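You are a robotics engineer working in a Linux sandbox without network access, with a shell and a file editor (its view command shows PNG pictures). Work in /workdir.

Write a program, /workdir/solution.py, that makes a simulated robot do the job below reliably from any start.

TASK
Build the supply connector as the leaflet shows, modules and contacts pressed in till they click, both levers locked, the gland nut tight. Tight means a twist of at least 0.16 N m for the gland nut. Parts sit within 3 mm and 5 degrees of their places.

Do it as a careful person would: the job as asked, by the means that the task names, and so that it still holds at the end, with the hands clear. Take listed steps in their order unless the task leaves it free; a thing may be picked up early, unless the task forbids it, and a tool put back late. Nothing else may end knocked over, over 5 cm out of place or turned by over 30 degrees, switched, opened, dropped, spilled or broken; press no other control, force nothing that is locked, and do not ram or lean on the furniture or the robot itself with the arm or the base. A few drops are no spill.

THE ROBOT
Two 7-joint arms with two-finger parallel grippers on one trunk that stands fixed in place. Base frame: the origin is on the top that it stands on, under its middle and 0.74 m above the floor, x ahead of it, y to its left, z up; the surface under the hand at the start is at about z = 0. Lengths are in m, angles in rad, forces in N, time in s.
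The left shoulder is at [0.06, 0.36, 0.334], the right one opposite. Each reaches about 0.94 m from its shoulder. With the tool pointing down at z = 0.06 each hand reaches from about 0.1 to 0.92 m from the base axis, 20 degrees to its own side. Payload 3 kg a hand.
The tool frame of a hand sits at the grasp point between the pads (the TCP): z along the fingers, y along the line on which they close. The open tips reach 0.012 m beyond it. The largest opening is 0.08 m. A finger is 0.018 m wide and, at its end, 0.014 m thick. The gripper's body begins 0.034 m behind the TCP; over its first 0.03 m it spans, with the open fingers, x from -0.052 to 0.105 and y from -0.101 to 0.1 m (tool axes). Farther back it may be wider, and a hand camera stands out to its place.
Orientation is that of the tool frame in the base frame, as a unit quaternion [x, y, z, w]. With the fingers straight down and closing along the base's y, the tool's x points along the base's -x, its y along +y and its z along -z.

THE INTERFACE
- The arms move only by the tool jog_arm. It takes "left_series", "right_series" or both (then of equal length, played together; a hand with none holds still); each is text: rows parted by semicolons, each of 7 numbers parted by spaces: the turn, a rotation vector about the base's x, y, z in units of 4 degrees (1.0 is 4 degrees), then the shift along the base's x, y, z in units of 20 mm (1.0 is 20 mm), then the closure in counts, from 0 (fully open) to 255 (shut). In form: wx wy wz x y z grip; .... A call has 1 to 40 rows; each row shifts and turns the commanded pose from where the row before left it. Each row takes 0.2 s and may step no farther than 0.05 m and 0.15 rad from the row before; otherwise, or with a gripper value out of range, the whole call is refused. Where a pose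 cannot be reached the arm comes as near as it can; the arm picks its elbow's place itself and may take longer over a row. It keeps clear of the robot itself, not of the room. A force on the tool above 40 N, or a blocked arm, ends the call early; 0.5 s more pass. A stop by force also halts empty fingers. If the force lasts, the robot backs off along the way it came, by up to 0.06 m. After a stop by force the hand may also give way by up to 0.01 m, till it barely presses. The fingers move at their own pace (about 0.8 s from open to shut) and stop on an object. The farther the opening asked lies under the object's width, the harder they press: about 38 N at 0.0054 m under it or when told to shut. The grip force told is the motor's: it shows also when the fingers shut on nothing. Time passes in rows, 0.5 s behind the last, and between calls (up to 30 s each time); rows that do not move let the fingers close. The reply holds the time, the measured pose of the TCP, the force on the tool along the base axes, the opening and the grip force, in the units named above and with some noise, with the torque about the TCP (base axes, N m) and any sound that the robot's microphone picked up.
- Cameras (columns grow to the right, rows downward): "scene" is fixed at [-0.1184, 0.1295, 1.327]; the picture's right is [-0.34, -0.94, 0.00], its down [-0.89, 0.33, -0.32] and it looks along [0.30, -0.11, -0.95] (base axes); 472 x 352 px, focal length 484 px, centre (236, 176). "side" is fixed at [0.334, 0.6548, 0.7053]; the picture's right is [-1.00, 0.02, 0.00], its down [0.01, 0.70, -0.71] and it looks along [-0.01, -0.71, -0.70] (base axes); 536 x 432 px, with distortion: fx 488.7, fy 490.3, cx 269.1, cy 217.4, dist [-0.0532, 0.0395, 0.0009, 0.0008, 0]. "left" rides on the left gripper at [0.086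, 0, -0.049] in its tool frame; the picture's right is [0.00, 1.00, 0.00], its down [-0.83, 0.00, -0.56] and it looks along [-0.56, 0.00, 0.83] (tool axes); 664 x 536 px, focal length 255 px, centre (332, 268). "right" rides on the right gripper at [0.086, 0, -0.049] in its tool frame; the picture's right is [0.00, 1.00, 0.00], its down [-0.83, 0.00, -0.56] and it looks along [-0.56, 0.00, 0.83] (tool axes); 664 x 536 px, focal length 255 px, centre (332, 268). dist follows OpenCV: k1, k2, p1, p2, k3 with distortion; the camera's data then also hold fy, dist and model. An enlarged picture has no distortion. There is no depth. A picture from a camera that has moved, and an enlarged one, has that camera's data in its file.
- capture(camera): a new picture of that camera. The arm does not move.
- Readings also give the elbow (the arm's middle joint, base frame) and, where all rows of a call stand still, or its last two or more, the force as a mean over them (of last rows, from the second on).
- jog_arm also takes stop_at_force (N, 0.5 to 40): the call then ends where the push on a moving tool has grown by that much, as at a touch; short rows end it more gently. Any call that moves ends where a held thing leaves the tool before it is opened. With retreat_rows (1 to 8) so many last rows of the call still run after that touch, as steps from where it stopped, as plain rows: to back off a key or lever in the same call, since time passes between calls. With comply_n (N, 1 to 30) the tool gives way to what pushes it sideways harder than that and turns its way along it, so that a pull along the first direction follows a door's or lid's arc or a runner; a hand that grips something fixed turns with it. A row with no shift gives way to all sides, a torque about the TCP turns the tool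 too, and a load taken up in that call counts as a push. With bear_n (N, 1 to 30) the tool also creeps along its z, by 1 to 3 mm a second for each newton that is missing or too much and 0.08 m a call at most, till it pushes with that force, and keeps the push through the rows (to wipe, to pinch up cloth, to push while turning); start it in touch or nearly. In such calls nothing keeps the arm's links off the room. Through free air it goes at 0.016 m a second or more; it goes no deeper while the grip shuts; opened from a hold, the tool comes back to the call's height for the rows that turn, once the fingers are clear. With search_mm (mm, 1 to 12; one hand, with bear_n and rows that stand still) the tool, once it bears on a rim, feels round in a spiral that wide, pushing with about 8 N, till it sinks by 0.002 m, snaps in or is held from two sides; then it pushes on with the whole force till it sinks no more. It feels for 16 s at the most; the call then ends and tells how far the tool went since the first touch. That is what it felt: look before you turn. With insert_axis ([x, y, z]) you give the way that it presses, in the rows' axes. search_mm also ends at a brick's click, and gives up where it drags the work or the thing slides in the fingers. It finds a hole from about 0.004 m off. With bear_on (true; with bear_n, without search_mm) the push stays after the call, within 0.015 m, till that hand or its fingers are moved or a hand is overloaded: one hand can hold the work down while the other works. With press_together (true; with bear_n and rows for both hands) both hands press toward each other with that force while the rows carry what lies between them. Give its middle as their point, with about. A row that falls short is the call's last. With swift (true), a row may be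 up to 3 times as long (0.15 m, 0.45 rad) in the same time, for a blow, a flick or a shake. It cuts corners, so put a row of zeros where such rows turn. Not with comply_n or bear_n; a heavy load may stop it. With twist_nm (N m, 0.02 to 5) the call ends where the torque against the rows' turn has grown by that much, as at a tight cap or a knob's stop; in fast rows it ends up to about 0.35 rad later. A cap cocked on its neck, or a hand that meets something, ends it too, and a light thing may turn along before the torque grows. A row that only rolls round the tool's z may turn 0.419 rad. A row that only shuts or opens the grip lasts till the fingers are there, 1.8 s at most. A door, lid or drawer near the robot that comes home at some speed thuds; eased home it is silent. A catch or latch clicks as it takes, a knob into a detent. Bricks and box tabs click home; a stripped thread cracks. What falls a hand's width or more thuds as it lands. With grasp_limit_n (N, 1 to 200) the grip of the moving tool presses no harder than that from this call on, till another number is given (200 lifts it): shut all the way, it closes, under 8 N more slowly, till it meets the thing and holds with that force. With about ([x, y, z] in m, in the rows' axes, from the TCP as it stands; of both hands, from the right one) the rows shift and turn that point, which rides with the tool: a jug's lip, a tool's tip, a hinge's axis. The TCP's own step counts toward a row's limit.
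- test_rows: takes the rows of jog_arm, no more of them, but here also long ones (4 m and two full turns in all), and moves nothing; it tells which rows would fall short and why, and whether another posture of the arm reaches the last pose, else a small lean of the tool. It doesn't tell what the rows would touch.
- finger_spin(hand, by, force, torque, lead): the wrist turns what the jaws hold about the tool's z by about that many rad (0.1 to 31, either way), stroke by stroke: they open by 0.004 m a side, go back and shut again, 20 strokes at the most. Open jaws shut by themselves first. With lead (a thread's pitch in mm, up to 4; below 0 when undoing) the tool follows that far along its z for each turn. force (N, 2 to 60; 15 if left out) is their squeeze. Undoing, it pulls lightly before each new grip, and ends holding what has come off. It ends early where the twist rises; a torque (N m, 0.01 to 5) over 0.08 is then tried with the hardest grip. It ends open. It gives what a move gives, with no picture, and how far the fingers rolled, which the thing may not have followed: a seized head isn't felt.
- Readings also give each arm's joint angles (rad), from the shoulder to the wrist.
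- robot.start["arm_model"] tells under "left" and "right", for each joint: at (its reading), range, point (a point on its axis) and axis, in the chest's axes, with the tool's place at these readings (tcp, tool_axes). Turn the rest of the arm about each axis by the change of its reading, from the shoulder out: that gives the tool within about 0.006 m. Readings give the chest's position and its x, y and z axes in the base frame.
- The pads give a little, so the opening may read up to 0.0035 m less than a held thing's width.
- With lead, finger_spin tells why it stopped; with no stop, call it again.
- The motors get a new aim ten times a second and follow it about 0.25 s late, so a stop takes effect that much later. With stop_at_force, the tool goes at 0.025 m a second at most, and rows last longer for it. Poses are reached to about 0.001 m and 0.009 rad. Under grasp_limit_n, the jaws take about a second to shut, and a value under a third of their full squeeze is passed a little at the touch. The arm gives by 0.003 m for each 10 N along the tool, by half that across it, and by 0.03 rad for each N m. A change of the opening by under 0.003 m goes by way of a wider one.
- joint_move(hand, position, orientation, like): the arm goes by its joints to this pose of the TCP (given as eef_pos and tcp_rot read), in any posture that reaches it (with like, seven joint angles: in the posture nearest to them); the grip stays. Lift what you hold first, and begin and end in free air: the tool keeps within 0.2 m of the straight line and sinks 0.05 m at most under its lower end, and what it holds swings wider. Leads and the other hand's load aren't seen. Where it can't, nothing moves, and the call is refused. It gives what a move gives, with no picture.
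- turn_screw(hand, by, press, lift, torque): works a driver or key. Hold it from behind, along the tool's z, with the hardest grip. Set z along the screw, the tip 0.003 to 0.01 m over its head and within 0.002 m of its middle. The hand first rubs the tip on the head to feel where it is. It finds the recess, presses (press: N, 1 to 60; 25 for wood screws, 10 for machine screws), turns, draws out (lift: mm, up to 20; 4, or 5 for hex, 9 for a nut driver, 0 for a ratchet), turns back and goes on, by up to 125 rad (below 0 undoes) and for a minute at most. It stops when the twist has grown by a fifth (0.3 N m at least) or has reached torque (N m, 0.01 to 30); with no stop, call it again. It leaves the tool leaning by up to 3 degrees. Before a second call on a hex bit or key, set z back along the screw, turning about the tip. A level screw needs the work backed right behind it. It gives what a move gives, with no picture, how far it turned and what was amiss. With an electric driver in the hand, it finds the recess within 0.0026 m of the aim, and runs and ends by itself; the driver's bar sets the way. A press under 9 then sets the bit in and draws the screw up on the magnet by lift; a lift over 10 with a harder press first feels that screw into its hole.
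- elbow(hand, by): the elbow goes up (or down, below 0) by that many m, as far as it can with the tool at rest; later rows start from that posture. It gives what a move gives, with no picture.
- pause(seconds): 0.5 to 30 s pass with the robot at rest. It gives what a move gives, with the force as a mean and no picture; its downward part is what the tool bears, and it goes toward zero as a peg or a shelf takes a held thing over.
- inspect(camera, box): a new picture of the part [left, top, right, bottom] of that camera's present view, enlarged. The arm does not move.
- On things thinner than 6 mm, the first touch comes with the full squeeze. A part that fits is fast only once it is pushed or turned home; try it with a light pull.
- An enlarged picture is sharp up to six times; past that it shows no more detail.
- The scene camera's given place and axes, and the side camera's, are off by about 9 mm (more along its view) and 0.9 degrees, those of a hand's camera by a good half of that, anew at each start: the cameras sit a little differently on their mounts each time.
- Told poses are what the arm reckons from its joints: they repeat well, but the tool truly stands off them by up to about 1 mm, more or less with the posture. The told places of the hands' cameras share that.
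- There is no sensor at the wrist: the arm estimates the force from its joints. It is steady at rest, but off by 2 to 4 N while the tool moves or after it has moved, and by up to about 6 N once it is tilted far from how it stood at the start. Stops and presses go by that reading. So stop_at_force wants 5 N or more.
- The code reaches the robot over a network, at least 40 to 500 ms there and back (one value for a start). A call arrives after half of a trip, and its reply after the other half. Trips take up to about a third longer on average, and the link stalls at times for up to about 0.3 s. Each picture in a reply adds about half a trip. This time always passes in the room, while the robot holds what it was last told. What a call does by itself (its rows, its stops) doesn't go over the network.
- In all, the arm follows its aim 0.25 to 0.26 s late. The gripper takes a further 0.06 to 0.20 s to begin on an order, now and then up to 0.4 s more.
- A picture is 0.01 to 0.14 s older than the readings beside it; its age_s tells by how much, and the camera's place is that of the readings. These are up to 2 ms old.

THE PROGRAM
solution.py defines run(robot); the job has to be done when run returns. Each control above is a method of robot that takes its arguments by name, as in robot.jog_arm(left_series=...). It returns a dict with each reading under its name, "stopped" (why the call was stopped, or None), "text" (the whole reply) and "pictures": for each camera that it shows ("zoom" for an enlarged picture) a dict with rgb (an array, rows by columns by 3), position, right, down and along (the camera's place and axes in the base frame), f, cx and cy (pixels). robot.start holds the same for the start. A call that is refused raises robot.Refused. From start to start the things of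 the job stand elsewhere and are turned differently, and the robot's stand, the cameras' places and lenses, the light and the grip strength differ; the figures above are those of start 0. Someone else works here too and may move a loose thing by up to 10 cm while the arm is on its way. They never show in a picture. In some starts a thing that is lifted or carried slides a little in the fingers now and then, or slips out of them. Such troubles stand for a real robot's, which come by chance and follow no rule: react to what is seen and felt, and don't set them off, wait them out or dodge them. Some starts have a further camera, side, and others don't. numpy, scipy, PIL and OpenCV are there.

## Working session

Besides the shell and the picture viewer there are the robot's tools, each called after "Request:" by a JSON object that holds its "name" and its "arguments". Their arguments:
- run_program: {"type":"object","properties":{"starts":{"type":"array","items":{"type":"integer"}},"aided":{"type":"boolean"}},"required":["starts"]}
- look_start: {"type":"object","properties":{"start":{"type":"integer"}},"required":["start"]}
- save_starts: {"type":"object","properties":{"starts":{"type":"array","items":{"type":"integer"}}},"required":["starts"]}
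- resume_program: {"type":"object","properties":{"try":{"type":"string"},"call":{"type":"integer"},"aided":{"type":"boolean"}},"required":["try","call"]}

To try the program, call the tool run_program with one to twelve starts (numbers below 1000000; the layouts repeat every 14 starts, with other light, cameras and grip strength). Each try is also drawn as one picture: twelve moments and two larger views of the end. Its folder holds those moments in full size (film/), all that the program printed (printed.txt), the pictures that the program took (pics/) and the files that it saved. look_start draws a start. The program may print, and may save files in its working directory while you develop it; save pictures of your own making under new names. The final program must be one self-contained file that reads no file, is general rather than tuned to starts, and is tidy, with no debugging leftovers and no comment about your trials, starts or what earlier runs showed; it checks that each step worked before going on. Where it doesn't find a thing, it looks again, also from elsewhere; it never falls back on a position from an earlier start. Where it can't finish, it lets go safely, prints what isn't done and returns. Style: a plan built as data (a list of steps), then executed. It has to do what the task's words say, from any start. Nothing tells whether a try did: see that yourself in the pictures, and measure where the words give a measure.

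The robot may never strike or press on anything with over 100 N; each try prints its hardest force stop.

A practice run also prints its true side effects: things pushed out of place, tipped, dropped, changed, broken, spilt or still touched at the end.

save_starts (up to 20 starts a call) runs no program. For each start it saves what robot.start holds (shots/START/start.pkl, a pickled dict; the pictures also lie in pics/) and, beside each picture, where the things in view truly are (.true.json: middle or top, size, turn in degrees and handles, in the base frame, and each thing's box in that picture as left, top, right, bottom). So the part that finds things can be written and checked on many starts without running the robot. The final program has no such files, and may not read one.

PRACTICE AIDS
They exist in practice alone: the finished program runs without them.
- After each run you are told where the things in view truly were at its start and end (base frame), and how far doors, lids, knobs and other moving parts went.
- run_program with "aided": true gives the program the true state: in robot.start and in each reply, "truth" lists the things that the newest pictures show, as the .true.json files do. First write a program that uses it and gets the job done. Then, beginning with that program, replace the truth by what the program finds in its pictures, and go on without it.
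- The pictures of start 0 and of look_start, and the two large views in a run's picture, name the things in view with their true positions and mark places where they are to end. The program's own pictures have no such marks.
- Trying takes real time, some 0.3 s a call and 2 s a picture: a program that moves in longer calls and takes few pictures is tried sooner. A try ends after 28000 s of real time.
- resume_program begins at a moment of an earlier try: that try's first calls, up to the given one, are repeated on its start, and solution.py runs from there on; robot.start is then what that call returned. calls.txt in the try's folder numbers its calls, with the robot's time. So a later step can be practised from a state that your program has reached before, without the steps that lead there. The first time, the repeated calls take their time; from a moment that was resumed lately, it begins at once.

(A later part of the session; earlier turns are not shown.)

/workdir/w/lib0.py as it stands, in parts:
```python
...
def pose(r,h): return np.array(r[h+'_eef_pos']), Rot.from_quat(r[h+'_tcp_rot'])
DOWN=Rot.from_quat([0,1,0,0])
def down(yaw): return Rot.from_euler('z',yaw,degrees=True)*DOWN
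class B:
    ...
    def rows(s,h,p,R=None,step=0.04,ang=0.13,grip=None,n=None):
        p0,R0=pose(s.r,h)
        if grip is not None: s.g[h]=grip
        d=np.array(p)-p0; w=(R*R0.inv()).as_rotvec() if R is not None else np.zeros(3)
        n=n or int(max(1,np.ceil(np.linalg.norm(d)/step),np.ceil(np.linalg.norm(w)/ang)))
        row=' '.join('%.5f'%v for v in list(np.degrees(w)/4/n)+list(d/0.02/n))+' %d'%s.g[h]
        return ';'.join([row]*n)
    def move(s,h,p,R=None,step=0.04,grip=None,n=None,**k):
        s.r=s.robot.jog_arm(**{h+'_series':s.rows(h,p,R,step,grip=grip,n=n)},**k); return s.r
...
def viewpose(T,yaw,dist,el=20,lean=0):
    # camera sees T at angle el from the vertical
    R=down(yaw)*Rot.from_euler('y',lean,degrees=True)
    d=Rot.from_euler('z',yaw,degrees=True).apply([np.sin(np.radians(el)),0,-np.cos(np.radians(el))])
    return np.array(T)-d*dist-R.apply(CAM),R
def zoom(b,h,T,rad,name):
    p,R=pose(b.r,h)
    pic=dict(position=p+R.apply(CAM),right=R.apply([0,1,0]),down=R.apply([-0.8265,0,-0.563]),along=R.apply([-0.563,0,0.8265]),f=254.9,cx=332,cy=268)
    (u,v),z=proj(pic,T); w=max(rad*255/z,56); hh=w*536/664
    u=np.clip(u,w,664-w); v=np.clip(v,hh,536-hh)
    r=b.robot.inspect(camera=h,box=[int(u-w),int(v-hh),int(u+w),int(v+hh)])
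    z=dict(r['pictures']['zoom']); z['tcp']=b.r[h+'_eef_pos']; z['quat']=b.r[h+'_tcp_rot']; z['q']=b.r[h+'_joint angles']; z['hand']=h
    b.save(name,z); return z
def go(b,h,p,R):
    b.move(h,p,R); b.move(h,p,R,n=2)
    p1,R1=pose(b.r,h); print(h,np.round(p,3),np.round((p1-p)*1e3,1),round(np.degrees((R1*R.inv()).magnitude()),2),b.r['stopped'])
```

Request:
{"name": "run_program", "arguments": {"starts": [0]}}

```text
start 0: the program crashed; ended at 59 s after 50 calls; force stops 0; side effects: none; picture: runs/005_start0/film.png
truly, at the start (base frame, m): module frame middle [0.367, 0.086, 0.009], turned -79.0 degrees; red gasket middle [0.216, -0.255, 0.013], turned -95.0 degrees; connector hood middle [0.449, -0.334, 0.04], turned -97.0 degrees; blue gland plug middle [0.35, -0.139, 0.012], turned -155.0 degrees; beige signal module middle [0.371, 0.259, 0.018], turned 15.0 degrees; blue air module middle [0.131, -0.084, 0.018], turned -38.0 degrees; black power module middle [0.263, 0.19, 0.018], turned 6.0 degrees; green data module middle [0.234, 0.285, 0.022], turned 26.0 degrees; orange motor module middle [0.039, 0.22, 0.018], turned -63.0 degrees; white coax module middle [0.446, 0.172, 0.018], turned -126.0 degrees; power contact middle [0.323, -0.054, 0.017], turned 4.0 degrees; power contact middle [0.062, -0.139, 0.017], turned 33.0 degrees; gland nut middle [0.349, -0.339, 0.013], turned -115.0 degrees; connector leaflet middle [0.624, 0.056, 0.133], turned -77.0 degrees; contact rack middle [0.37, -0.065, 0.009], turned -90.0 degrees
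truly, at the end (base frame, m): module frame middle [0.367, 0.086, 0.009], turned -79.0 degrees; red gasket middle [0.216, -0.255, 0.013], turned -95.0 degrees; connector hood middle [0.449, -0.334, 0.04], turned -97.0 degrees; blue gland plug middle [0.35, -0.139, 0.012], turned -155.0 degrees; beige signal module middle [0.371, 0.259, 0.018], turned 15.0 degrees; blue air module middle [0.131, -0.084, 0.018], turned -38.0 degrees; black power module middle [0.263, 0.19, 0.018], turned 6.0 degrees; green data module middle [0.234, 0.285, 0.022], turned 26.0 degrees; orange motor module middle [0.039, 0.22, 0.018], turned -63.0 degrees; white coax module middle [0.446, 0.172, 0.018], turned -126.0 degrees; power contact middle [0.323, -0.054, 0.017], turned 4.0 degrees; power contact middle [0.062, -0.139, 0.017], turned 33.0 degrees; gland nut middle [0.349, -0.339, 0.013], turned -115.0 degrees; right locking lever middle [0.255, -0.083, 0.027], turned to 48.0 degrees (shut 0.0, open 48.0); left locking lever middle [0.255, 0.123, 0.027], turned to 48.0 degrees (shut 0.0, open 48.0); contact rack middle [0.37, -0.065, 0.009], turned -90.0 degrees
truly, parts that move: left locking lever turns from 0 (shut) to 48 (open) degrees: 48 at the start, 48 to 48 on the way, 48 at the end; right locking lever turns from 0 (shut) to 48 (open) degrees: 48 at the start, 48 to 48 on the way, 48 at the end
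left [0.318 0.02  0.23 ] [ 0.2  0.5 -0.4] 0.28 None
left [0.215 0.02  0.151] [-0.1 -0.7  0.4] 0.47 None
left [0.238 0.037 0.161] [0.6 0.8 0.7] 0.26 None
left [0.255 0.06  0.151] [ 0.4  0.1 -0.1] 0.16 None
left [ 0.255 -0.045  0.21 ] [ 0.4 -0.6 -0.3] 0.14 None
left [0.272 0.037 0.161] [-0.3  0.   0.2] 0.39 None
left [0.279 0.02  0.161] [0.3 0.1 0.4] 0.38 None
left [0.338 0.02  0.112] [ 0.1 -0.5  0.6] 0.43 None
Traceback (most recent call last):
  File "solution.py", line 47, in run
    p,R=viewpose(Bc,yaw,dist,el,lean); go(b,h,p,R)
                                       ~~^^^^^^^^^
  File "solution.py", line 39, in go
    b.move(h,p,R); b.move(h,p,R,n=2)
                   ~~~~~~^^^^^^^^^^^
  File "solution.py", line 17, in move
    s.r=s.robot.jog_arm(**{h+'_series':s.rows(h,p,R,step,grip=grip,n=n)},**k); return s.r
        ~~~~~~~~~~~~~~~^^^^^^^^^^^^^^^^^^^^^^^^^^^^^^^^^^^^^^^^^^^^^^^^^^^^^^
Refused: row 1 steps farther than a row can; nothing moved
```

```bash
cd /workdir; ls runs; ls runs/*5_start0 | head -20
```

```text
002_start0
004_start13
005_start0
base0_0.json
base0_0.png
base0_1.json
base0_1.png
base0_2.json
base0_2.png
base0_a.json
base0_a.png
base1_0.json
base1_0.png
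base1_1.json
base1_1.png
base1_2.json
base1_2.png
base1_a.json
base1_a.png
base2_0.json
base2_0.png
base2_1.json
base2_1.png
```

```bash
cd /workdir; cat > w/mont.py <<'E'
import cv2,numpy as np,sys
def mont(files,out,cols=3,scale=1.0,rot=False,label=True):
    ims=[]
    for f in files:
        im=cv2.imread(f) if isinstance(f,str) else f
        if rot: im=np.ascontiguousarray(im[::-1,::-1])
        im=cv2.resize(im,(int(664*scale),int(536*scale)),interpolation=cv2.INTER_AREA if scale<1 else cv2.INTER_CUBIC)
        if label and isinstance(f,str): cv2.putText(im,f.split('/')[-1][:-4],(4,14),0,0.5,(0,255,255),1)
        ims.append(im)
    while len(ims)%cols: ims.append(ims[0]*0)
    cv2.imwrite(out,np.vstack([np.hstack(ims[i:i+cols]) for i in range(0,len(ims),cols)]))
if __name__=='__main__':
    mont(sys.argv[3:],'w/v.png',int(sys.argv[1]),float(sys.argv[2]))
E
d=runs/005_start0; python3 w/mont.py 3 1 $d/base0_2.png $d/base0_1.png $d/base0_0.png $d/base1_2.png $d/base1_1.png $d/base1_0.png $d/base3_a.png $d/base3_0.png $d/base7_0.png
```

```text
(no output)
```

View /workdir/w/v.png

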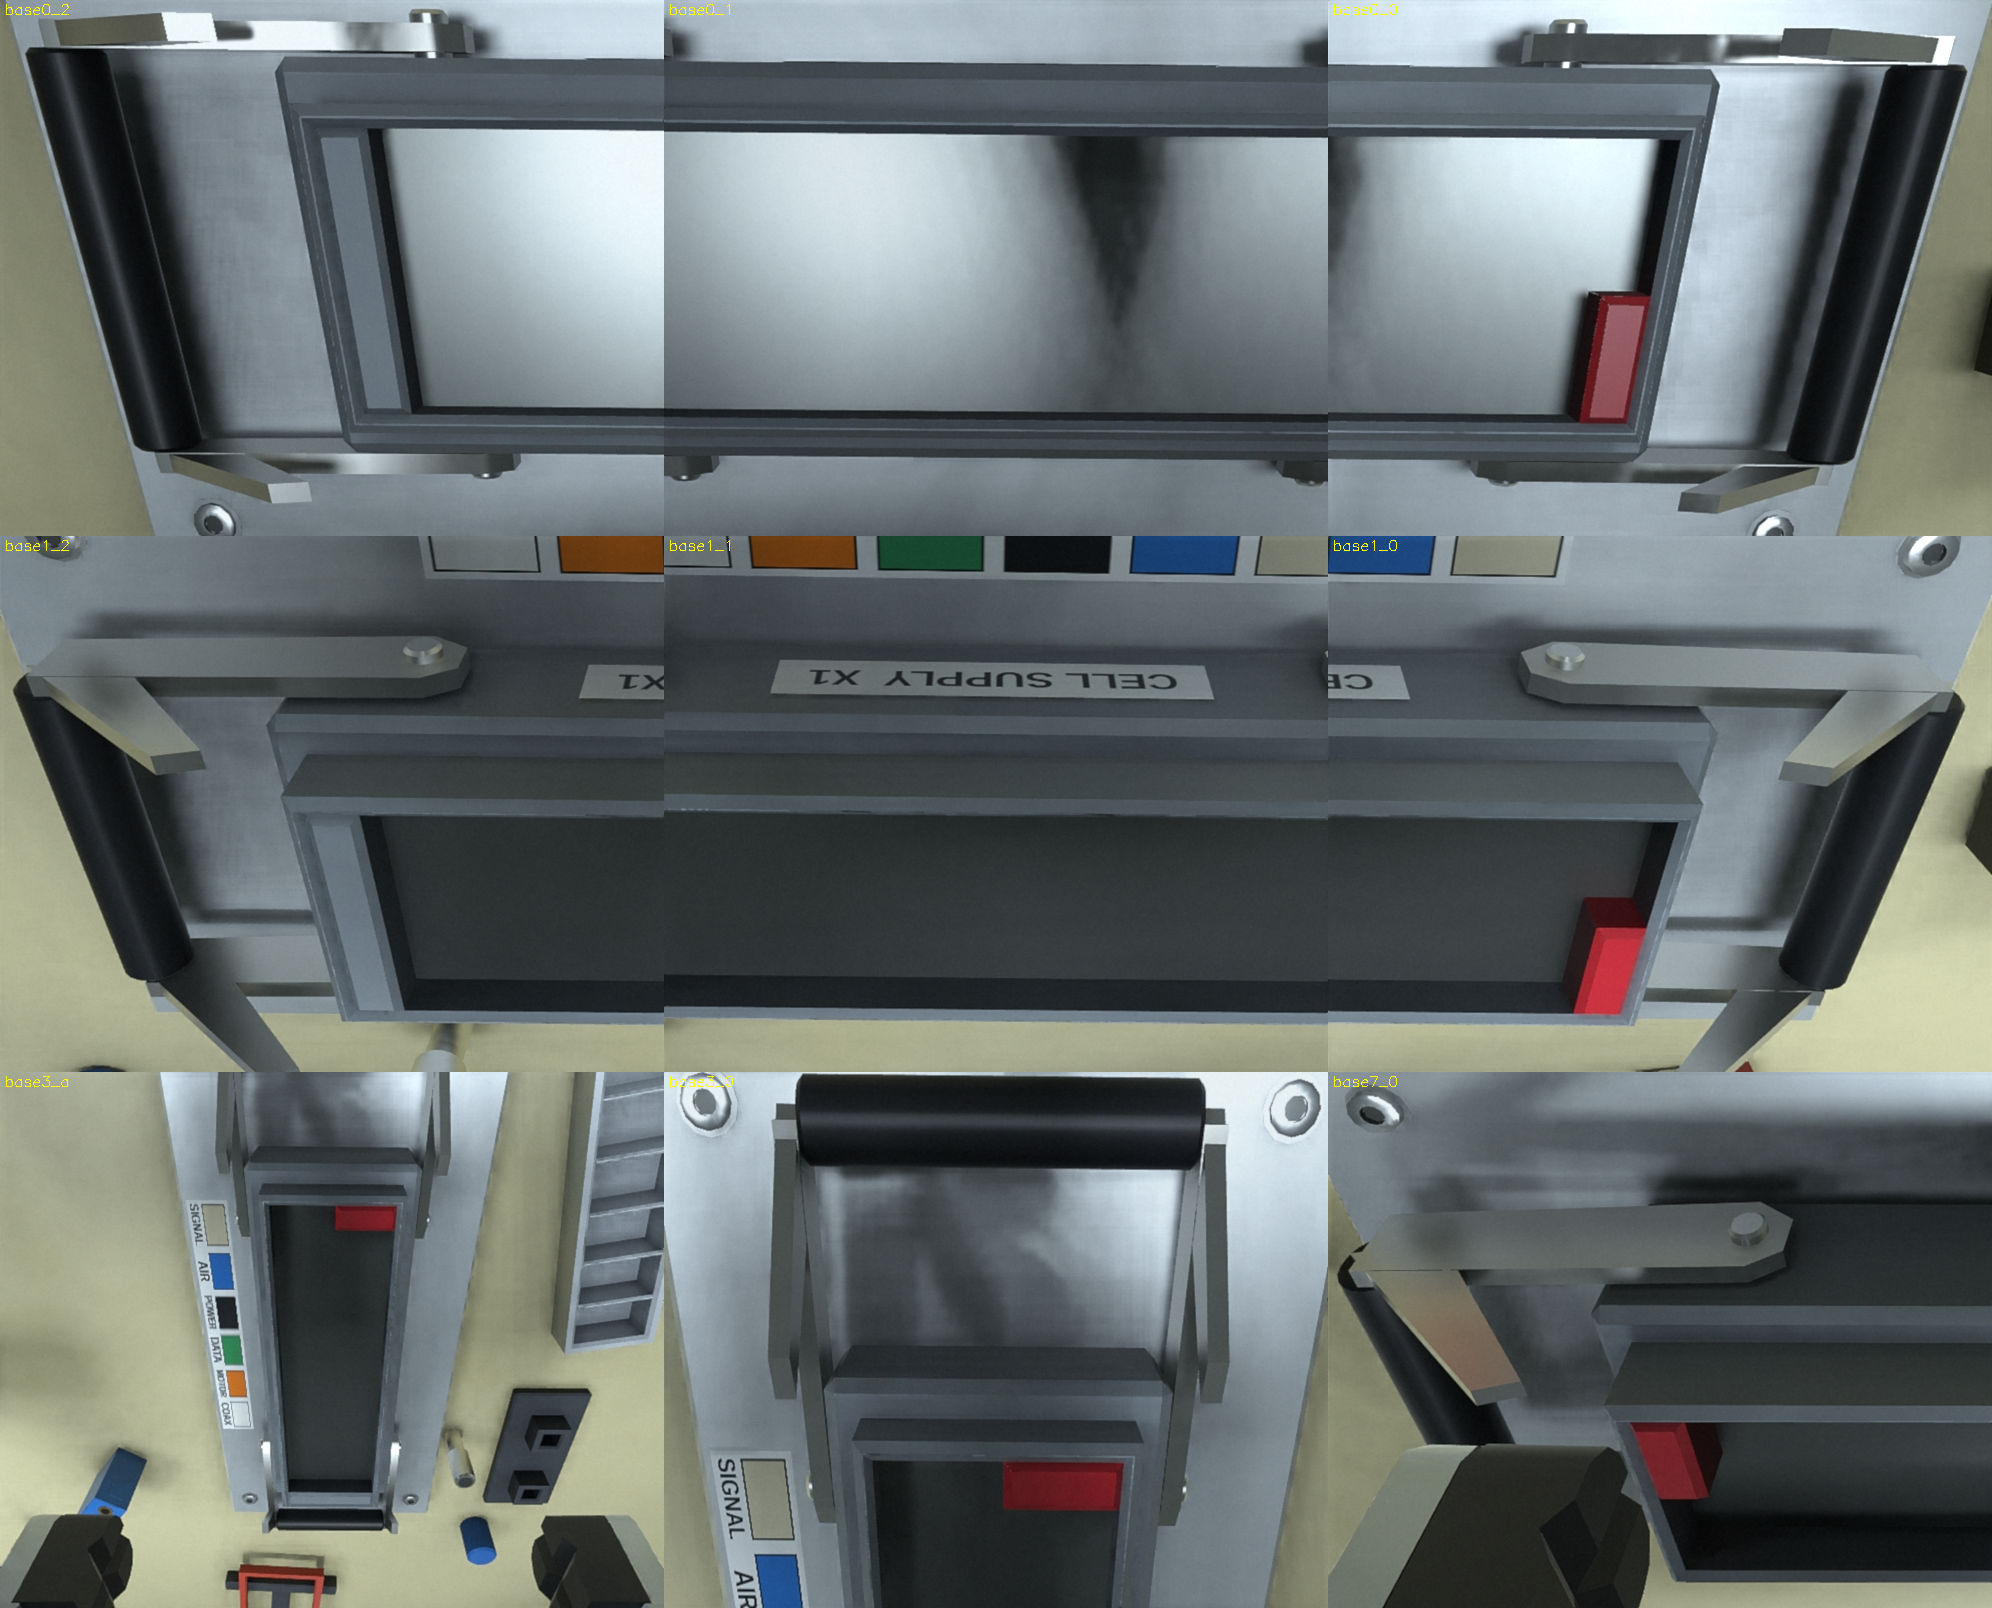

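```bash
cd /workdir; cat w/lib0.py > solution.py; cat >> solution.py <<'E'
def run(robot):
    b=B(robot)
    h='left'
    go(b,h,[0.35,0.2,0.2],down(0))
    def pr(t):
        print(t,b.r['clock'],b.r[h+'_eef_pos'],np.round(np.degrees((pose(b.r,h)[1]*DOWN.inv()).as_rotvec()),2),b.r[h+'_contact_force'])
    for i in range(4): b.r=robot.jog_arm(left_series='0 0 0 0 0 0 0'); pr('zero')
    for i in range(6): b.r=robot.jog_arm(left_series='0 0 0 0.015 0 0 0'); pr('+0.3x')
    for i in range(6): b.r=robot.jog_arm(left_series='0 0 0 0 0.015 0 0'); pr('+0.3y')
    for i in range(4): b.r=robot.jog_arm(left_series='0 0 0 0 0 -0.25 0'); pr('-5z')
    for i in range(4): b.r=robot.jog_arm(left_series='0 0 0.05 0 0 0 0'); pr('+.2deg')
    b.r=robot.jog_arm(left_series='0 0 0 0 2 0 0;0 0 0 0 2 0 0'); pr('+80y')
    for i in range(3): b.r=robot.pause(seconds=0.5); pr('pause')
    b.r=robot.jog_arm(left_series='0 0 0 0 0 0 0'); pr('zero')
    for name,T,rad in [('frame',[0.367,0.086,0.009],0.08),('black',[0.263,0.19,0.018],0.03),('green',[0.234,0.285,0.022],0.03),('beige',[0.371,0.259,0.018],0.03),('white',[0.446,0.172,0.018],0.03)]:
        for k,(yaw,dist,el) in enumerate([(0,0.17,5),(0,0.19,42),(-90,0.19,42),(-150,0.19,42)] if name in('frame','black') else [(0,0.19,42),(-70,0.17,5)]):
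            p,R=viewpose(T,yaw,dist,el)
            if name=='white': p[2]+=0.03
            go(b,h,p,R); zoom(b,h,T,rad,f'{name}{k}')
            if name=='frame':
                for j,s in enumerate((-1,1)): zoom(b,h,np.array(T)+s*np.array([-0.009,0.045,0]),0.04,f'{name}{k}_{j}')
    go(b,h,[0.35,0.3,0.3],down(0))
    for g in (0,128,200,255):
        b.move(h,[0.35,0.3,0.3],down(0),grip=g,n=5); print(g,b.r['left_opening'],b.r['left_grasp_force']); p,R=pose(b.r,h); zoom(b,h,p,0.05,f'fing{g}')
    zoom(b,h,p,0.02,f'fingz')
    go(b,h,[0.4,0.4,0.3],down(0))
    h='right'
    go(b,h,[0.45,-0.33,0.26],down(0))
    for name,T,rad in [('hood',[0.449,-0.334,0.05],0.1),('nut',[0.349,-0.339,0.013],0.03),('gasket',[0.216,-0.255,0.013],0.1),('plug',[0.35,-0.139,0.012],0.03),('contact',[0.323,-0.054,0.017],0.03),('rack',[0.37,-0.065,0.009],0.05)]:
        for k,(yaw,dist,el) in enumerate([(0,0.2,5),(0,0.22,42),(90,0.22,42),(45,0.22,25)]):
            if name=='gasket' and k==1: yaw=150
            p,R=viewpose(T,yaw,dist+(0.04 if name=='hood' else 0),el); go(b,h,p,R); zoom(b,h,T,rad,f'{name}{k}')
    Bc=np.array([0.255,0.02,0.02])
    for k,(yaw,dist,el,lean) in enumerate([(0,0.26,5,0),(0,0.22,35,0),(45,0.22,30,0),(90,0.22,35,0),(90,0.24,5,0),(135,0.22,30,0),(180,0.22,30,0)]):
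        p,R=viewpose(Bc,yaw,dist,el,lean); go(b,h,p,R)
        zoom(b,h,Bc,0.15,f'rbase{k}_a'); zoom(b,h,Bc+[-0.045,0,-0.012],0.07,f'rbase{k}_l')
E
```

```text
(no output)
```

Request:
{"name": "run_program", "arguments": {"starts": [0]}}

```text
start 0: the program crashed; ended at 77 s after 59 calls; force stops 0; side effects: none; picture: runs/006_start0/film.png
truly, at the start (base frame, m): module frame middle [0.367, 0.086, 0.009], turned -79.0 degrees; red gasket middle [0.216, -0.255, 0.013], turned -95.0 degrees; connector hood middle [0.449, -0.334, 0.04], turned -97.0 degrees; blue gland plug middle [0.35, -0.139, 0.012], turned -155.0 degrees; beige signal module middle [0.371, 0.259, 0.018], turned 15.0 degrees; blue air module middle [0.131, -0.084, 0.018], turned -38.0 degrees; black power module middle [0.263, 0.19, 0.018], turned 6.0 degrees; green data module middle [0.234, 0.285, 0.022], turned 26.0 degrees; orange motor module middle [0.039, 0.22, 0.018], turned -63.0 degrees; white coax module middle [0.446, 0.172, 0.018], turned -126.0 degrees; power contact middle [0.323, -0.054, 0.017], turned 4.0 degrees; power contact middle [0.062, -0.139, 0.017], turned 33.0 degrees; gland nut middle [0.349, -0.339, 0.013], turned -115.0 degrees; connector leaflet middle [0.624, 0.056, 0.133], turned -77.0 degrees; contact rack middle [0.37, -0.065, 0.009], turned -90.0 degrees
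truly, at the end (base frame, m): module frame middle [0.367, 0.086, 0.009], turned -79.0 degrees; red gasket middle [0.216, -0.255, 0.013], turned -95.0 degrees; connector hood middle [0.449, -0.334, 0.04], turned -97.0 degrees; blue gland plug middle [0.35, -0.139, 0.012], turned -155.0 degrees; beige signal module middle [0.371, 0.259, 0.018], turned 15.0 degrees; blue air module middle [0.131, -0.084, 0.018], turned -38.0 degrees; black power module middle [0.263, 0.19, 0.018], turned 6.0 degrees; green data module middle [0.234, 0.285, 0.022], turned 26.0 degrees; orange motor module middle [0.039, 0.22, 0.018], turned -63.0 degrees; white coax module middle [0.446, 0.172, 0.018], turned -126.0 degrees; power contact middle [0.323, -0.054, 0.017], turned 4.0 degrees; power contact middle [0.062, -0.139, 0.017], turned 33.0 degrees; gland nut middle [0.349, -0.339, 0.013], turned -115.0 degrees; left locking lever middle [0.255, 0.123, 0.027], turned to 48.0 degrees (shut 0.0, open 48.0); module tray middle [0.255, 0.351, 0.006], turned -87.0 degrees; right locking lever middle [0.255, -0.083, 0.027], turned to 48.0 degrees (shut 0.0, open 48.0)
truly, parts that move: left locking lever turns from 0 (shut) to 48 (open) degrees: 48 at the start, 48 to 48 on the way, 48 at the end; right locking lever turns from 0 (shut) to 48 (open) degrees: 48 at the start, 48 to 48 on the way, 48 at the end
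 0.23] [1.1, -1.4, -0.3]
+0.3y 18.9 [0.3518, 0.2011, 0.2005] [-0.23  0.34  0.23] [1.9, -1.3, -0.4]
+0.3y 20.1 [0.352, 0.2006, 0.2004] [-0.23  0.46  0.23] [1.3, -0.5, -1.0]
+0.3y 21.2 [0.3522, 0.2004, 0.2004] [-0.23  0.46  0.23] [1.2, -0.1, -0.8]
+0.3y 22.4 [0.3523, 0.2015, 0.2005] [-0.23  0.46  0.23] [1.8, -0.5, -0.2]
-5z 23.6 [0.3514, 0.2019, 0.1947] [-0.23  0.46  0.23] [-0.1, 0.3, 0.3]
-5z 24.8 [0.3516, 0.2016, 0.19] [-0.23  0.46  0.23] [0.4, -0.7, 0.5]
-5z 25.9 [0.3525, 0.2014, 0.1845] [-0.23  0.46  0.23] [1.2, -0.9, -1.0]
-5z 27.1 [0.3519, 0.2012, 0.1801] [-0.23  0.46  0.23] [1.3, -1.3, 0.1]
+.2deg 28.3 [0.3518, 0.2012, 0.1799] [-0.23  0.46  0.23] [0.9, -1.5, -0.3]
+.2deg 29.5 [0.3518, 0.2012, 0.1799] [-0.23  0.46  0.8 ] [1.5, -1.1, -0.6]
+.2deg 30.6 [0.3518, 0.2012, 0.1799] [-0.23  0.46  0.69] [1.7, -1.1, -0.7]
+.2deg 31.8 [0.3518, 0.2012, 0.1799] [-0.23  0.46  1.15] [1.2, -1.0, 0.1]
+80y 33.2 [0.352, 0.2811, 0.18] [-0.46  0.46  1.15] [0.4, -1.6, -0.1]
pause 34.7 [0.3523, 0.2807, 0.1801] [-0.23  0.46  1.15] [1.2, -1.2, -1.3]
pause 36.2 [0.3523, 0.2807, 0.1801] [-0.23  0.46  1.15] [1.0, -1.5, -1.1]
pause 37.7 [0.3523, 0.2807, 0.1801] [-0.23  0.46  1.15] [1.2, -1.3, -0.9]
zero 38.9 [0.3523, 0.2807, 0.1801] [-0.23  0.46  1.15] [0.6, -0.9, -0.7]
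left [0.438 0.086 0.129] [-0.2  0.   0.1] 0.11 None
left [0.326 0.086 0.101] [ 0.  -1.2 -0.8] 0.34 None
left [0.367 0.127 0.101] [-0.3  1.1  0.7] 0.23 None
left [0.403 0.107 0.101] [-0.1 -0.2 -0.4] 0.38 None
left [0.334 0.19  0.138] [-0.2  0.7  0.2] 0.6 None
left [0.222 0.19  0.11 ] [32.7 -1.   8. ] 0.49 None
Traceback (most recent call last):
  File "solution.py", line 59, in run
    go(b,h,p,R); zoom(b,h,T,rad,f'{name}{k}')
    ~~^^^^^^^^^
  File "solution.py", line 39, in go
    b.move(h,p,R); b.move(h,p,R,n=2)
                   ~~~~~~^^^^^^^^^^^
  File "solution.py", line 17, in move
    s.r=s.robot.jog_arm(**{h+'_series':s.rows(h,p,R,step,grip=grip,n=n)},**k); return s.r
        ~~~~~~~~~~~~~~~^^^^^^^^^^^^^^^^^^^^^^^^^^^^^^^^^^^^^^^^^^^^^^^^^^^^^^
Refused: row 1 steps farther than a row can; nothing moved
```

```bash
cd /workdir; head -14 runs/006_start0/printed.txt; cat runs/006_start0/calls.txt | tail -12;  d=runs/006_start0; python3 w/mont.py 3 1 $d/frame0.png $d/frame1.png $d/frame2.png $d/frame1_0.png $d/frame1_1.png $d/frame3_0.png  $d/frame0_0.png $d/black0.png $d/black1.png
```

```text
left [0.35 0.2  0.2 ] [ 0.4 -0.7  0.6] 0.56 None
zero 4.7 [0.3504, 0.1993, 0.2005] [-0.23  0.46  0.23] [0.6, -0.3, -0.3]
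zero 5.9 [0.3504, 0.1993, 0.2005] [-0.23  0.46  0.23] [0.5, -0.1, -0.6]
zero 7.1 [0.3504, 0.1993, 0.2005] [-0.23  0.46  0.23] [0.7, -0.1, -0.4]
zero 8.3 [0.3504, 0.1993, 0.2005] [-0.23  0.46  0.23] [0.7, 0.0, -0.4]
+0.3x 9.5 [0.3504, 0.1993, 0.2005] [-0.23  0.46  0.23] [0.8, 0.0, -0.4]
+0.3x 10.6 [0.3504, 0.1993, 0.2005] [-0.23  0.46  0.23] [0.9, -0.2, -0.7]
+0.3x 11.8 [0.3512, 0.1992, 0.2007] [-0.23  0.46  0.23] [0.1, 0.3, -0.5]
+0.3x 13.0 [0.3512, 0.1992, 0.2007] [-0.23  0.46  0.23] [0.0, 0.2, -0.2]
+0.3x 14.2 [0.3512, 0.1992, 0.2007] [-0.23  0.46  0.23] [-0.2, 0.0, -0.1]
+0.3x 15.3 [0.3524, 0.1997, 0.2005] [-0.23  0.46  0.23] [0.7, -0.8, -0.9]
+0.3y 16.5 [0.3524, 0.1997, 0.2006] [-0.23  0.46  0.23] [1.0, -1.3, -0.4]
+0.3y 17.7 [0.3524, 0.1997, 0.2006] [-0.23  0.46  0.23] [1.1, -1.4, -0.3]
+0.3y 18.9 [0.3518, 0.2011, 0.2005] [-0.23  0.34  0.23] [1.9, -1.3, -0.4]
47 59.8 s jog_arm
48 61.2 s jog_arm
49 61.6 s inspect
50 62.4 s inspect
51 63.1 s inspect
52 68.6 s jog_arm
53 70.0 s jog_arm
54 70.4 s inspect
55 73.2 s jog_arm
56 74.5 s jog_arm
57 75.0 s inspect
58 76.7 s jog_arm
```

View /workdir/w/v.png

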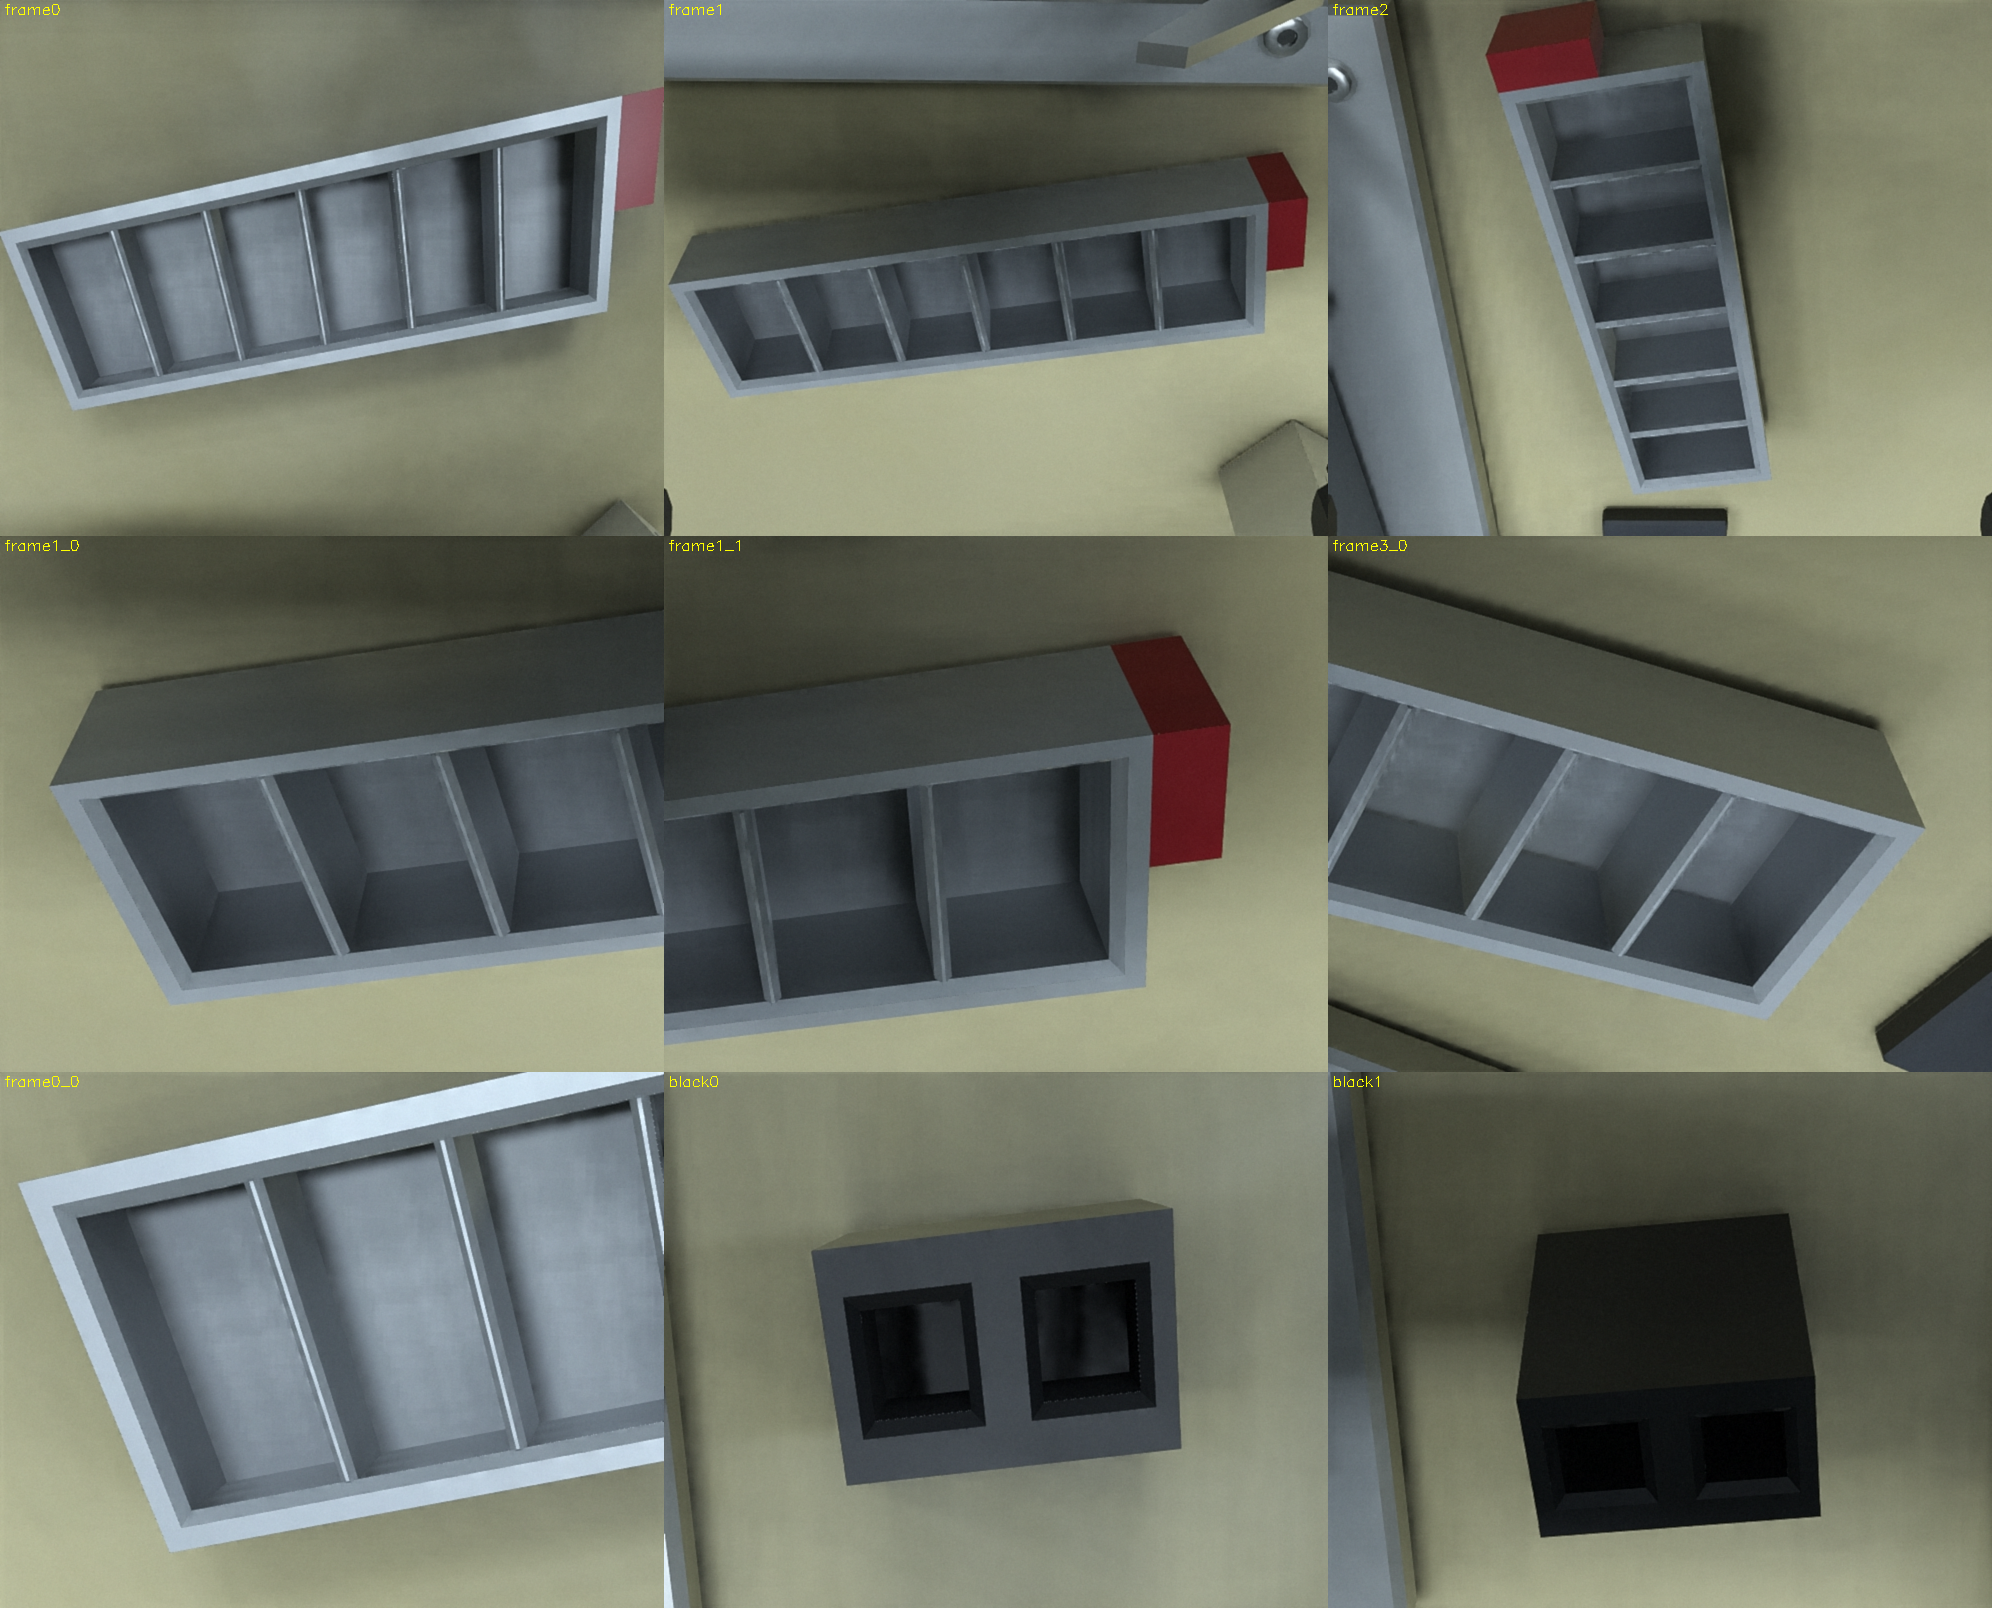

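```bash
cd /workdir; cat >> w/lib0.py <<'E'
def short(r): return '\n'.join(l for l in r['text'].split('\n') if not l.startswith(('left_','right_','chest','clock')))
def go(b,h,p,R):
    b.move(h,p,R)
    p1,R1=pose(b.r,h); e=np.linalg.norm(p1-p)
    if e>0.003 or (R1*R.inv()).magnitude()>0.03: print(h,np.round(p,3),np.round((p1-p)*1e3,1),round(np.degrees((R1*R.inv()).magnitude()),2),b.r['stopped'],short(b.r))
E
cat w/lib0.py > solution.py; cat >> solution.py <<'E'
def run(robot):
    b=B(robot)
    h='left'
    go(b,h,[0.35,0.2,0.2],down(0))
    r=robot.test_rows(left_series=b.rows(h,[0.222,0.19,0.11],down(0))); print(r)
    r=robot.test_rows(left_series=b.rows(h,[0.039,0.22,0.03],down(-153))); print(r)
    r=robot.test_rows(left_series=b.rows(h,[0.039,0.22,0.03],down(-153),n=1)); print(r)
    go(b,h,[0.222,0.19,0.11],down(0))
    b.r=robot.jog_arm(left_series='0 0 0 1 0 1 0');print(b.r['left_eef_pos'])
    go(b,h,[0.35,0.2,0.2],down(0))
    for name,T,rad in [('black',[0.263,0.19,0.018],0.03),('green',[0.234,0.285,0.022],0.03),('beige',[0.371,0.259,0.018],0.03),('white',[0.446,0.172,0.018],0.03)]:
        for k,(yaw,dist,el) in enumerate([(-60,0.17,5),(-90,0.19,42),(-150,0.19,42)] ):
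            p,R=viewpose(T,yaw,dist,el)
            go(b,h,p,R); zoom(b,h,T,rad,f'{name}{k}')
    go(b,h,[0.35,0.3,0.3],down(0))
    for g in (0,128,200,255):
        b.move(h,[0.35,0.3,0.3],down(0),grip=g,n=5); print(g,b.r['left_opening'],b.r['left_grasp_force']); p,R=pose(b.r,h); zoom(b,h,p,0.05,f'fing{g}')
    zoom(b,h,p,0.02,f'fingz')
    go(b,h,[0.4,0.4,0.3],down(0))
    h='right'
    go(b,h,[0.45,-0.33,0.26],down(0))
    for name,T,rad in [('hood',[0.449,-0.334,0.05],0.1),('nut',[0.349,-0.339,0.013],0.03),('gasket',[0.216,-0.255,0.013],0.1),('plug',[0.35,-0.139,0.012],0.03),('contact',[0.323,-0.054,0.017],0.03),('rack',[0.37,-0.065,0.009],0.05)]:
        for k,(yaw,dist,el) in enumerate([(0,0.2,5),(0,0.22,42),(90,0.22,42),(45,0.22,25)]):
            if name=='gasket' and k==1: yaw=150
            p,R=viewpose(T,yaw,dist+(0.04 if name=='hood' else 0),el); go(b,h,p,R); zoom(b,h,T,rad,f'{name}{k}')
    Bc=np.array([0.255,0.02,0.02])
    for k,(yaw,dist,el,lean) in enumerate([(0,0.26,5,0),(0,0.22,35,0),(45,0.22,30,0),(90,0.22,35,0),(90,0.24,5,0),(135,0.22,30,0),(180,0.22,30,0)]):
        p,R=viewpose(Bc,yaw,dist,el,lean); go(b,h,p,R)
        zoom(b,h,Bc,0.15,f'rbase{k}_a'); zoom(b,h,Bc+[-0.045,0,-0.012],0.07,f'rbase{k}_l')
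E
```

```text
(no output)
```

Request:
{"name": "run_program", "arguments": {"starts": [0]}}

```text
start 0: the program ran to its end; ended at 169 s after 112 calls; force stops 0; side effects: none; picture: runs/007_start0/film.png
truly, at the start (base frame, m): module frame middle [0.367, 0.086, 0.009], turned -79.0 degrees; red gasket middle [0.216, -0.255, 0.013], turned -95.0 degrees; connector hood middle [0.449, -0.334, 0.04], turned -97.0 degrees; blue gland plug middle [0.35, -0.139, 0.012], turned -155.0 degrees; beige signal module middle [0.371, 0.259, 0.018], turned 15.0 degrees; blue air module middle [0.131, -0.084, 0.018], turned -38.0 degrees; black power module middle [0.263, 0.19, 0.018], turned 6.0 degrees; green data module middle [0.234, 0.285, 0.022], turned 26.0 degrees; orange motor module middle [0.039, 0.22, 0.018], turned -63.0 degrees; white coax module middle [0.446, 0.172, 0.018], turned -126.0 degrees; power contact middle [0.323, -0.054, 0.017], turned 4.0 degrees; power contact middle [0.062, -0.139, 0.017], turned 33.0 degrees; gland nut middle [0.349, -0.339, 0.013], turned -115.0 degrees; connector leaflet middle [0.624, 0.056, 0.133], turned -77.0 degrees; contact rack middle [0.37, -0.065, 0.009], turned -90.0 degrees
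truly, at the end (base frame, m): module frame middle [0.367, 0.086, 0.009], turned -79.0 degrees; red gasket middle [0.216, -0.255, 0.013], turned -95.0 degrees; connector hood middle [0.449, -0.334, 0.04], turned -97.0 degrees; blue gland plug middle [0.35, -0.139, 0.012], turned -155.0 degrees; beige signal module middle [0.371, 0.259, 0.018], turned 15.0 degrees; blue air module middle [0.131, -0.084, 0.018], turned -38.0 degrees; black power module middle [0.263, 0.19, 0.018], turned 6.0 degrees; green data module middle [0.234, 0.285, 0.022], turned 26.0 degrees; orange motor module middle [0.039, 0.22, 0.018], turned -63.0 degrees; white coax module middle [0.446, 0.172, 0.018], turned -126.0 degrees; power contact middle [0.323, -0.054, 0.017], turned 4.0 degrees; power contact middle [0.062, -0.139, 0.017], turned 33.0 degrees; gland nut middle [0.349, -0.339, 0.013], turned -115.0 degrees; right locking lever middle [0.255, -0.083, 0.027], turned to 48.0 degrees (shut 0.0, open 48.0); left locking lever middle [0.255, 0.123, 0.027], turned to 48.0 degrees (shut 0.0, open 48.0); contact rack middle [0.37, -0.065, 0.009], turned -90.0 degrees
truly, parts that move: left locking lever turns from 0 (shut) to 48 (open) degrees: 48 at the start, 48 to 48 on the way, 48 at the end; right locking lever turns from 0 (shut) to 48 (open) degrees: 48 at the start, 48 to 48 on the way, 48 at the end
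.122 rad)
left joints allow a turn about the tool's z of: [1.92, -3.665]
left [0.234 0.326 0.114] [  44.6 -104.7   21. ] 9.25 None left hand out of reach, approached as far as the arm can: row 1 (row 1: joint 4 at its end (1 is at the shoulder); short by 0.038 m and 0.052 rad)
left joints allow a turn about the tool's z of: [1.92, -3.665]
left [0.27  0.306 0.114] [  9.7 -80.6  20. ] 65.59 None left hand out of reach, approached as far as the arm can: row 1 (row 1: joint 4 at its end (1 is at the shoulder); short by 0.006 m and 0.052 rad)
left joints allow a turn about the tool's z of: [1.745, -3.84]
left [0.407 0.197 0.138] [-103.2   22.3   -3.5] 19.71 None left hand out of reach, approached as far as the arm can: row 1 (row 1: the arm would meet the robot's body; short by 0.008 m and 0.035 rad)
left joints allow a turn about the tool's z of: [1.745, -3.84]
0 0.0799 0.1
128 0.04 0.1
200 0.0169 0.1
255 0.0 29.7
right [ 0.288 -0.339  0.127] [36.2  0.4 10.1] 0.5 None right hand out of reach, approached as far as the arm can: row 3 (row 3: the arm would meet the robot's body; short by 0.004 m and 0.0 rad)
right joints allow a turn about the tool's z of: [0.0, -2.793]
right [ 0.285 -0.255  0.163] [ 25.  -37.8   0.2] 18.76 None right hand out of reach, approached as far as the arm can: row 4 (row 4: the arm would meet the robot's body; short by 0.009 m and 0.07 rad)
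right joints allow a turn about the tool's z of: [0.0, -2.618]
right [ 0.269 -0.286  0.127] [40.7 -7.4 35.8] 131.0 None right hand out of reach, approached as far as the arm can: row 1 (row 1: the arm would meet the robot's body; short by 0.003 m and 0.122 rad)
right joints allow a turn about the tool's z of: [0.0, -2.618]
right [ 0.216 -0.316  0.127] [93.7 23.2 35.8] 71.0 None right hand out of reach, approached as far as the arm can: row 1 (row 1: joint 4 at its end (1 is at the shoulder); short by 0.01 m and 0.122 rad)
right joints allow a turn about the tool's z of: [0.0, -2.618]
right [ 0.211 -0.26   0.163] [ 98.6 -33.1  -0.1] 26.0 None right hand out of reach, approached as far as the arm can: row 1 (row 1: the arm would meet the robot's body; short by 0.026 m and 0.122 rad)
right joints allow a turn about the tool's z of: [0.0, -2.618]
right [ 0.419 -0.139  0.162] [-54.2 -75.7   0.5] 9.4 None right hand out of reach, approached as far as the arm can: row 3 (row 3: the arm would meet the robot's body; short by 0.019 m and 0.035 rad)
right joints allow a turn about the tool's z of: [0.0, -3.84]
```

```bash
cd /workdir; head -12 runs/007_start0/printed.txt;  d=runs/007_start0; python3 w/mont.py 4 0.75 $d/hood{0,1,2,3}.png $d/nut{0,1,3}.png $d/plug1.png $d/contact{0,1,2}.png $d/rack3.png $d/gasket{1,3}.png $d/fing{128,255}.png
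```

```text
{'stopped': None, 'text': 'left hand would fall short: row 4 (row 4: joint 4 at its end (1 is at the shoulder); short by 0.04 m and 0.0 rad; another posture of the arm reaches the last pose)', 'left hand would fall short': 'row 4 (row 4: joint 4 at its end (1 is at the shoulder); short by 0.04 m and 0.0 rad; another posture of the arm reaches the last pose)', 'pictures': {}}
{'stopped': None, 'text': 'left hand would fall short: row 6, 7, 8, 9, 10, 11, 12, 13, 14, 15, 16, 17, 18, 19, 20, 21 (row 6: joint 4 at its end (1 is at the shoulder); short by 0.004 m and 0.035 rad; no clear posture reaches the last pose from here)', 'left hand would fall short': 'row 6, 7, 8, 9, 10, 11, 12, 13, 14, 15, 16, 17, 18, 19, 20, 21 (row 6: joint 4 at its end (1 is at the shoulder); short by 0.004 m and 0.035 rad; no clear posture reaches the last pose from here)', 'pictures': {}}
{'stopped': None, 'text': 'left hand would fall short: row 1 (row 1: joint 2, 4 at its end (1 is at the shoulder); short by 0.256 m and 1.92 rad; no clear posture reaches the last pose from here)', 'left hand would fall short': 'row 1 (row 1: joint 2, 4 at its end (1 is at the shoulder); short by 0.256 m and 1.92 rad; no clear posture reaches the last pose from here)', 'pictures': {}}
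left [0.222 0.19  0.11 ] [33.8  0.9 22.4] 0.6 None left hand out of reach, approached as far as the arm can: row 4 (row 4: joint 4 at its end (1 is at the shoulder); short by 0.04 m and 0.0 rad)
left joints allow a turn about the tool's z of: [3.316, -2.094]
[0.2758, 0.1912, 0.153]
left [0.263 0.231 0.11 ] [  8.1 -20.9   5.7] 6.16 None left hand out of reach, approached as far as the arm can: row 5 (row 5: joint 4 at its end (1 is at the shoulder); short by 0.024 m and 0.105 rad)
left joints allow a turn about the tool's z of: [1.92, -3.665]
left [0.27  0.223 0.142] [ 8.3 -3.7 -7. ] 20.92 None left hand out of reach, approached as far as the arm can: row 11 (row 11: joint 2, 4 at its end (1 is at the shoulder); short by 0.005 m and 0.122 rad)
left joints allow a turn about the tool's z of: [1.92, -3.665]
left [0.234 0.326 0.114] [  44.6 -104.7   21. ] 9.25 None left hand out of reach, approached as far as the arm can: row 1 (row 1: joint 4 at its end (1 is at the shoulder); short by 0.038 m and 0.052 rad)
left joints allow a turn about the tool's z of: [1.92, -3.665]
```

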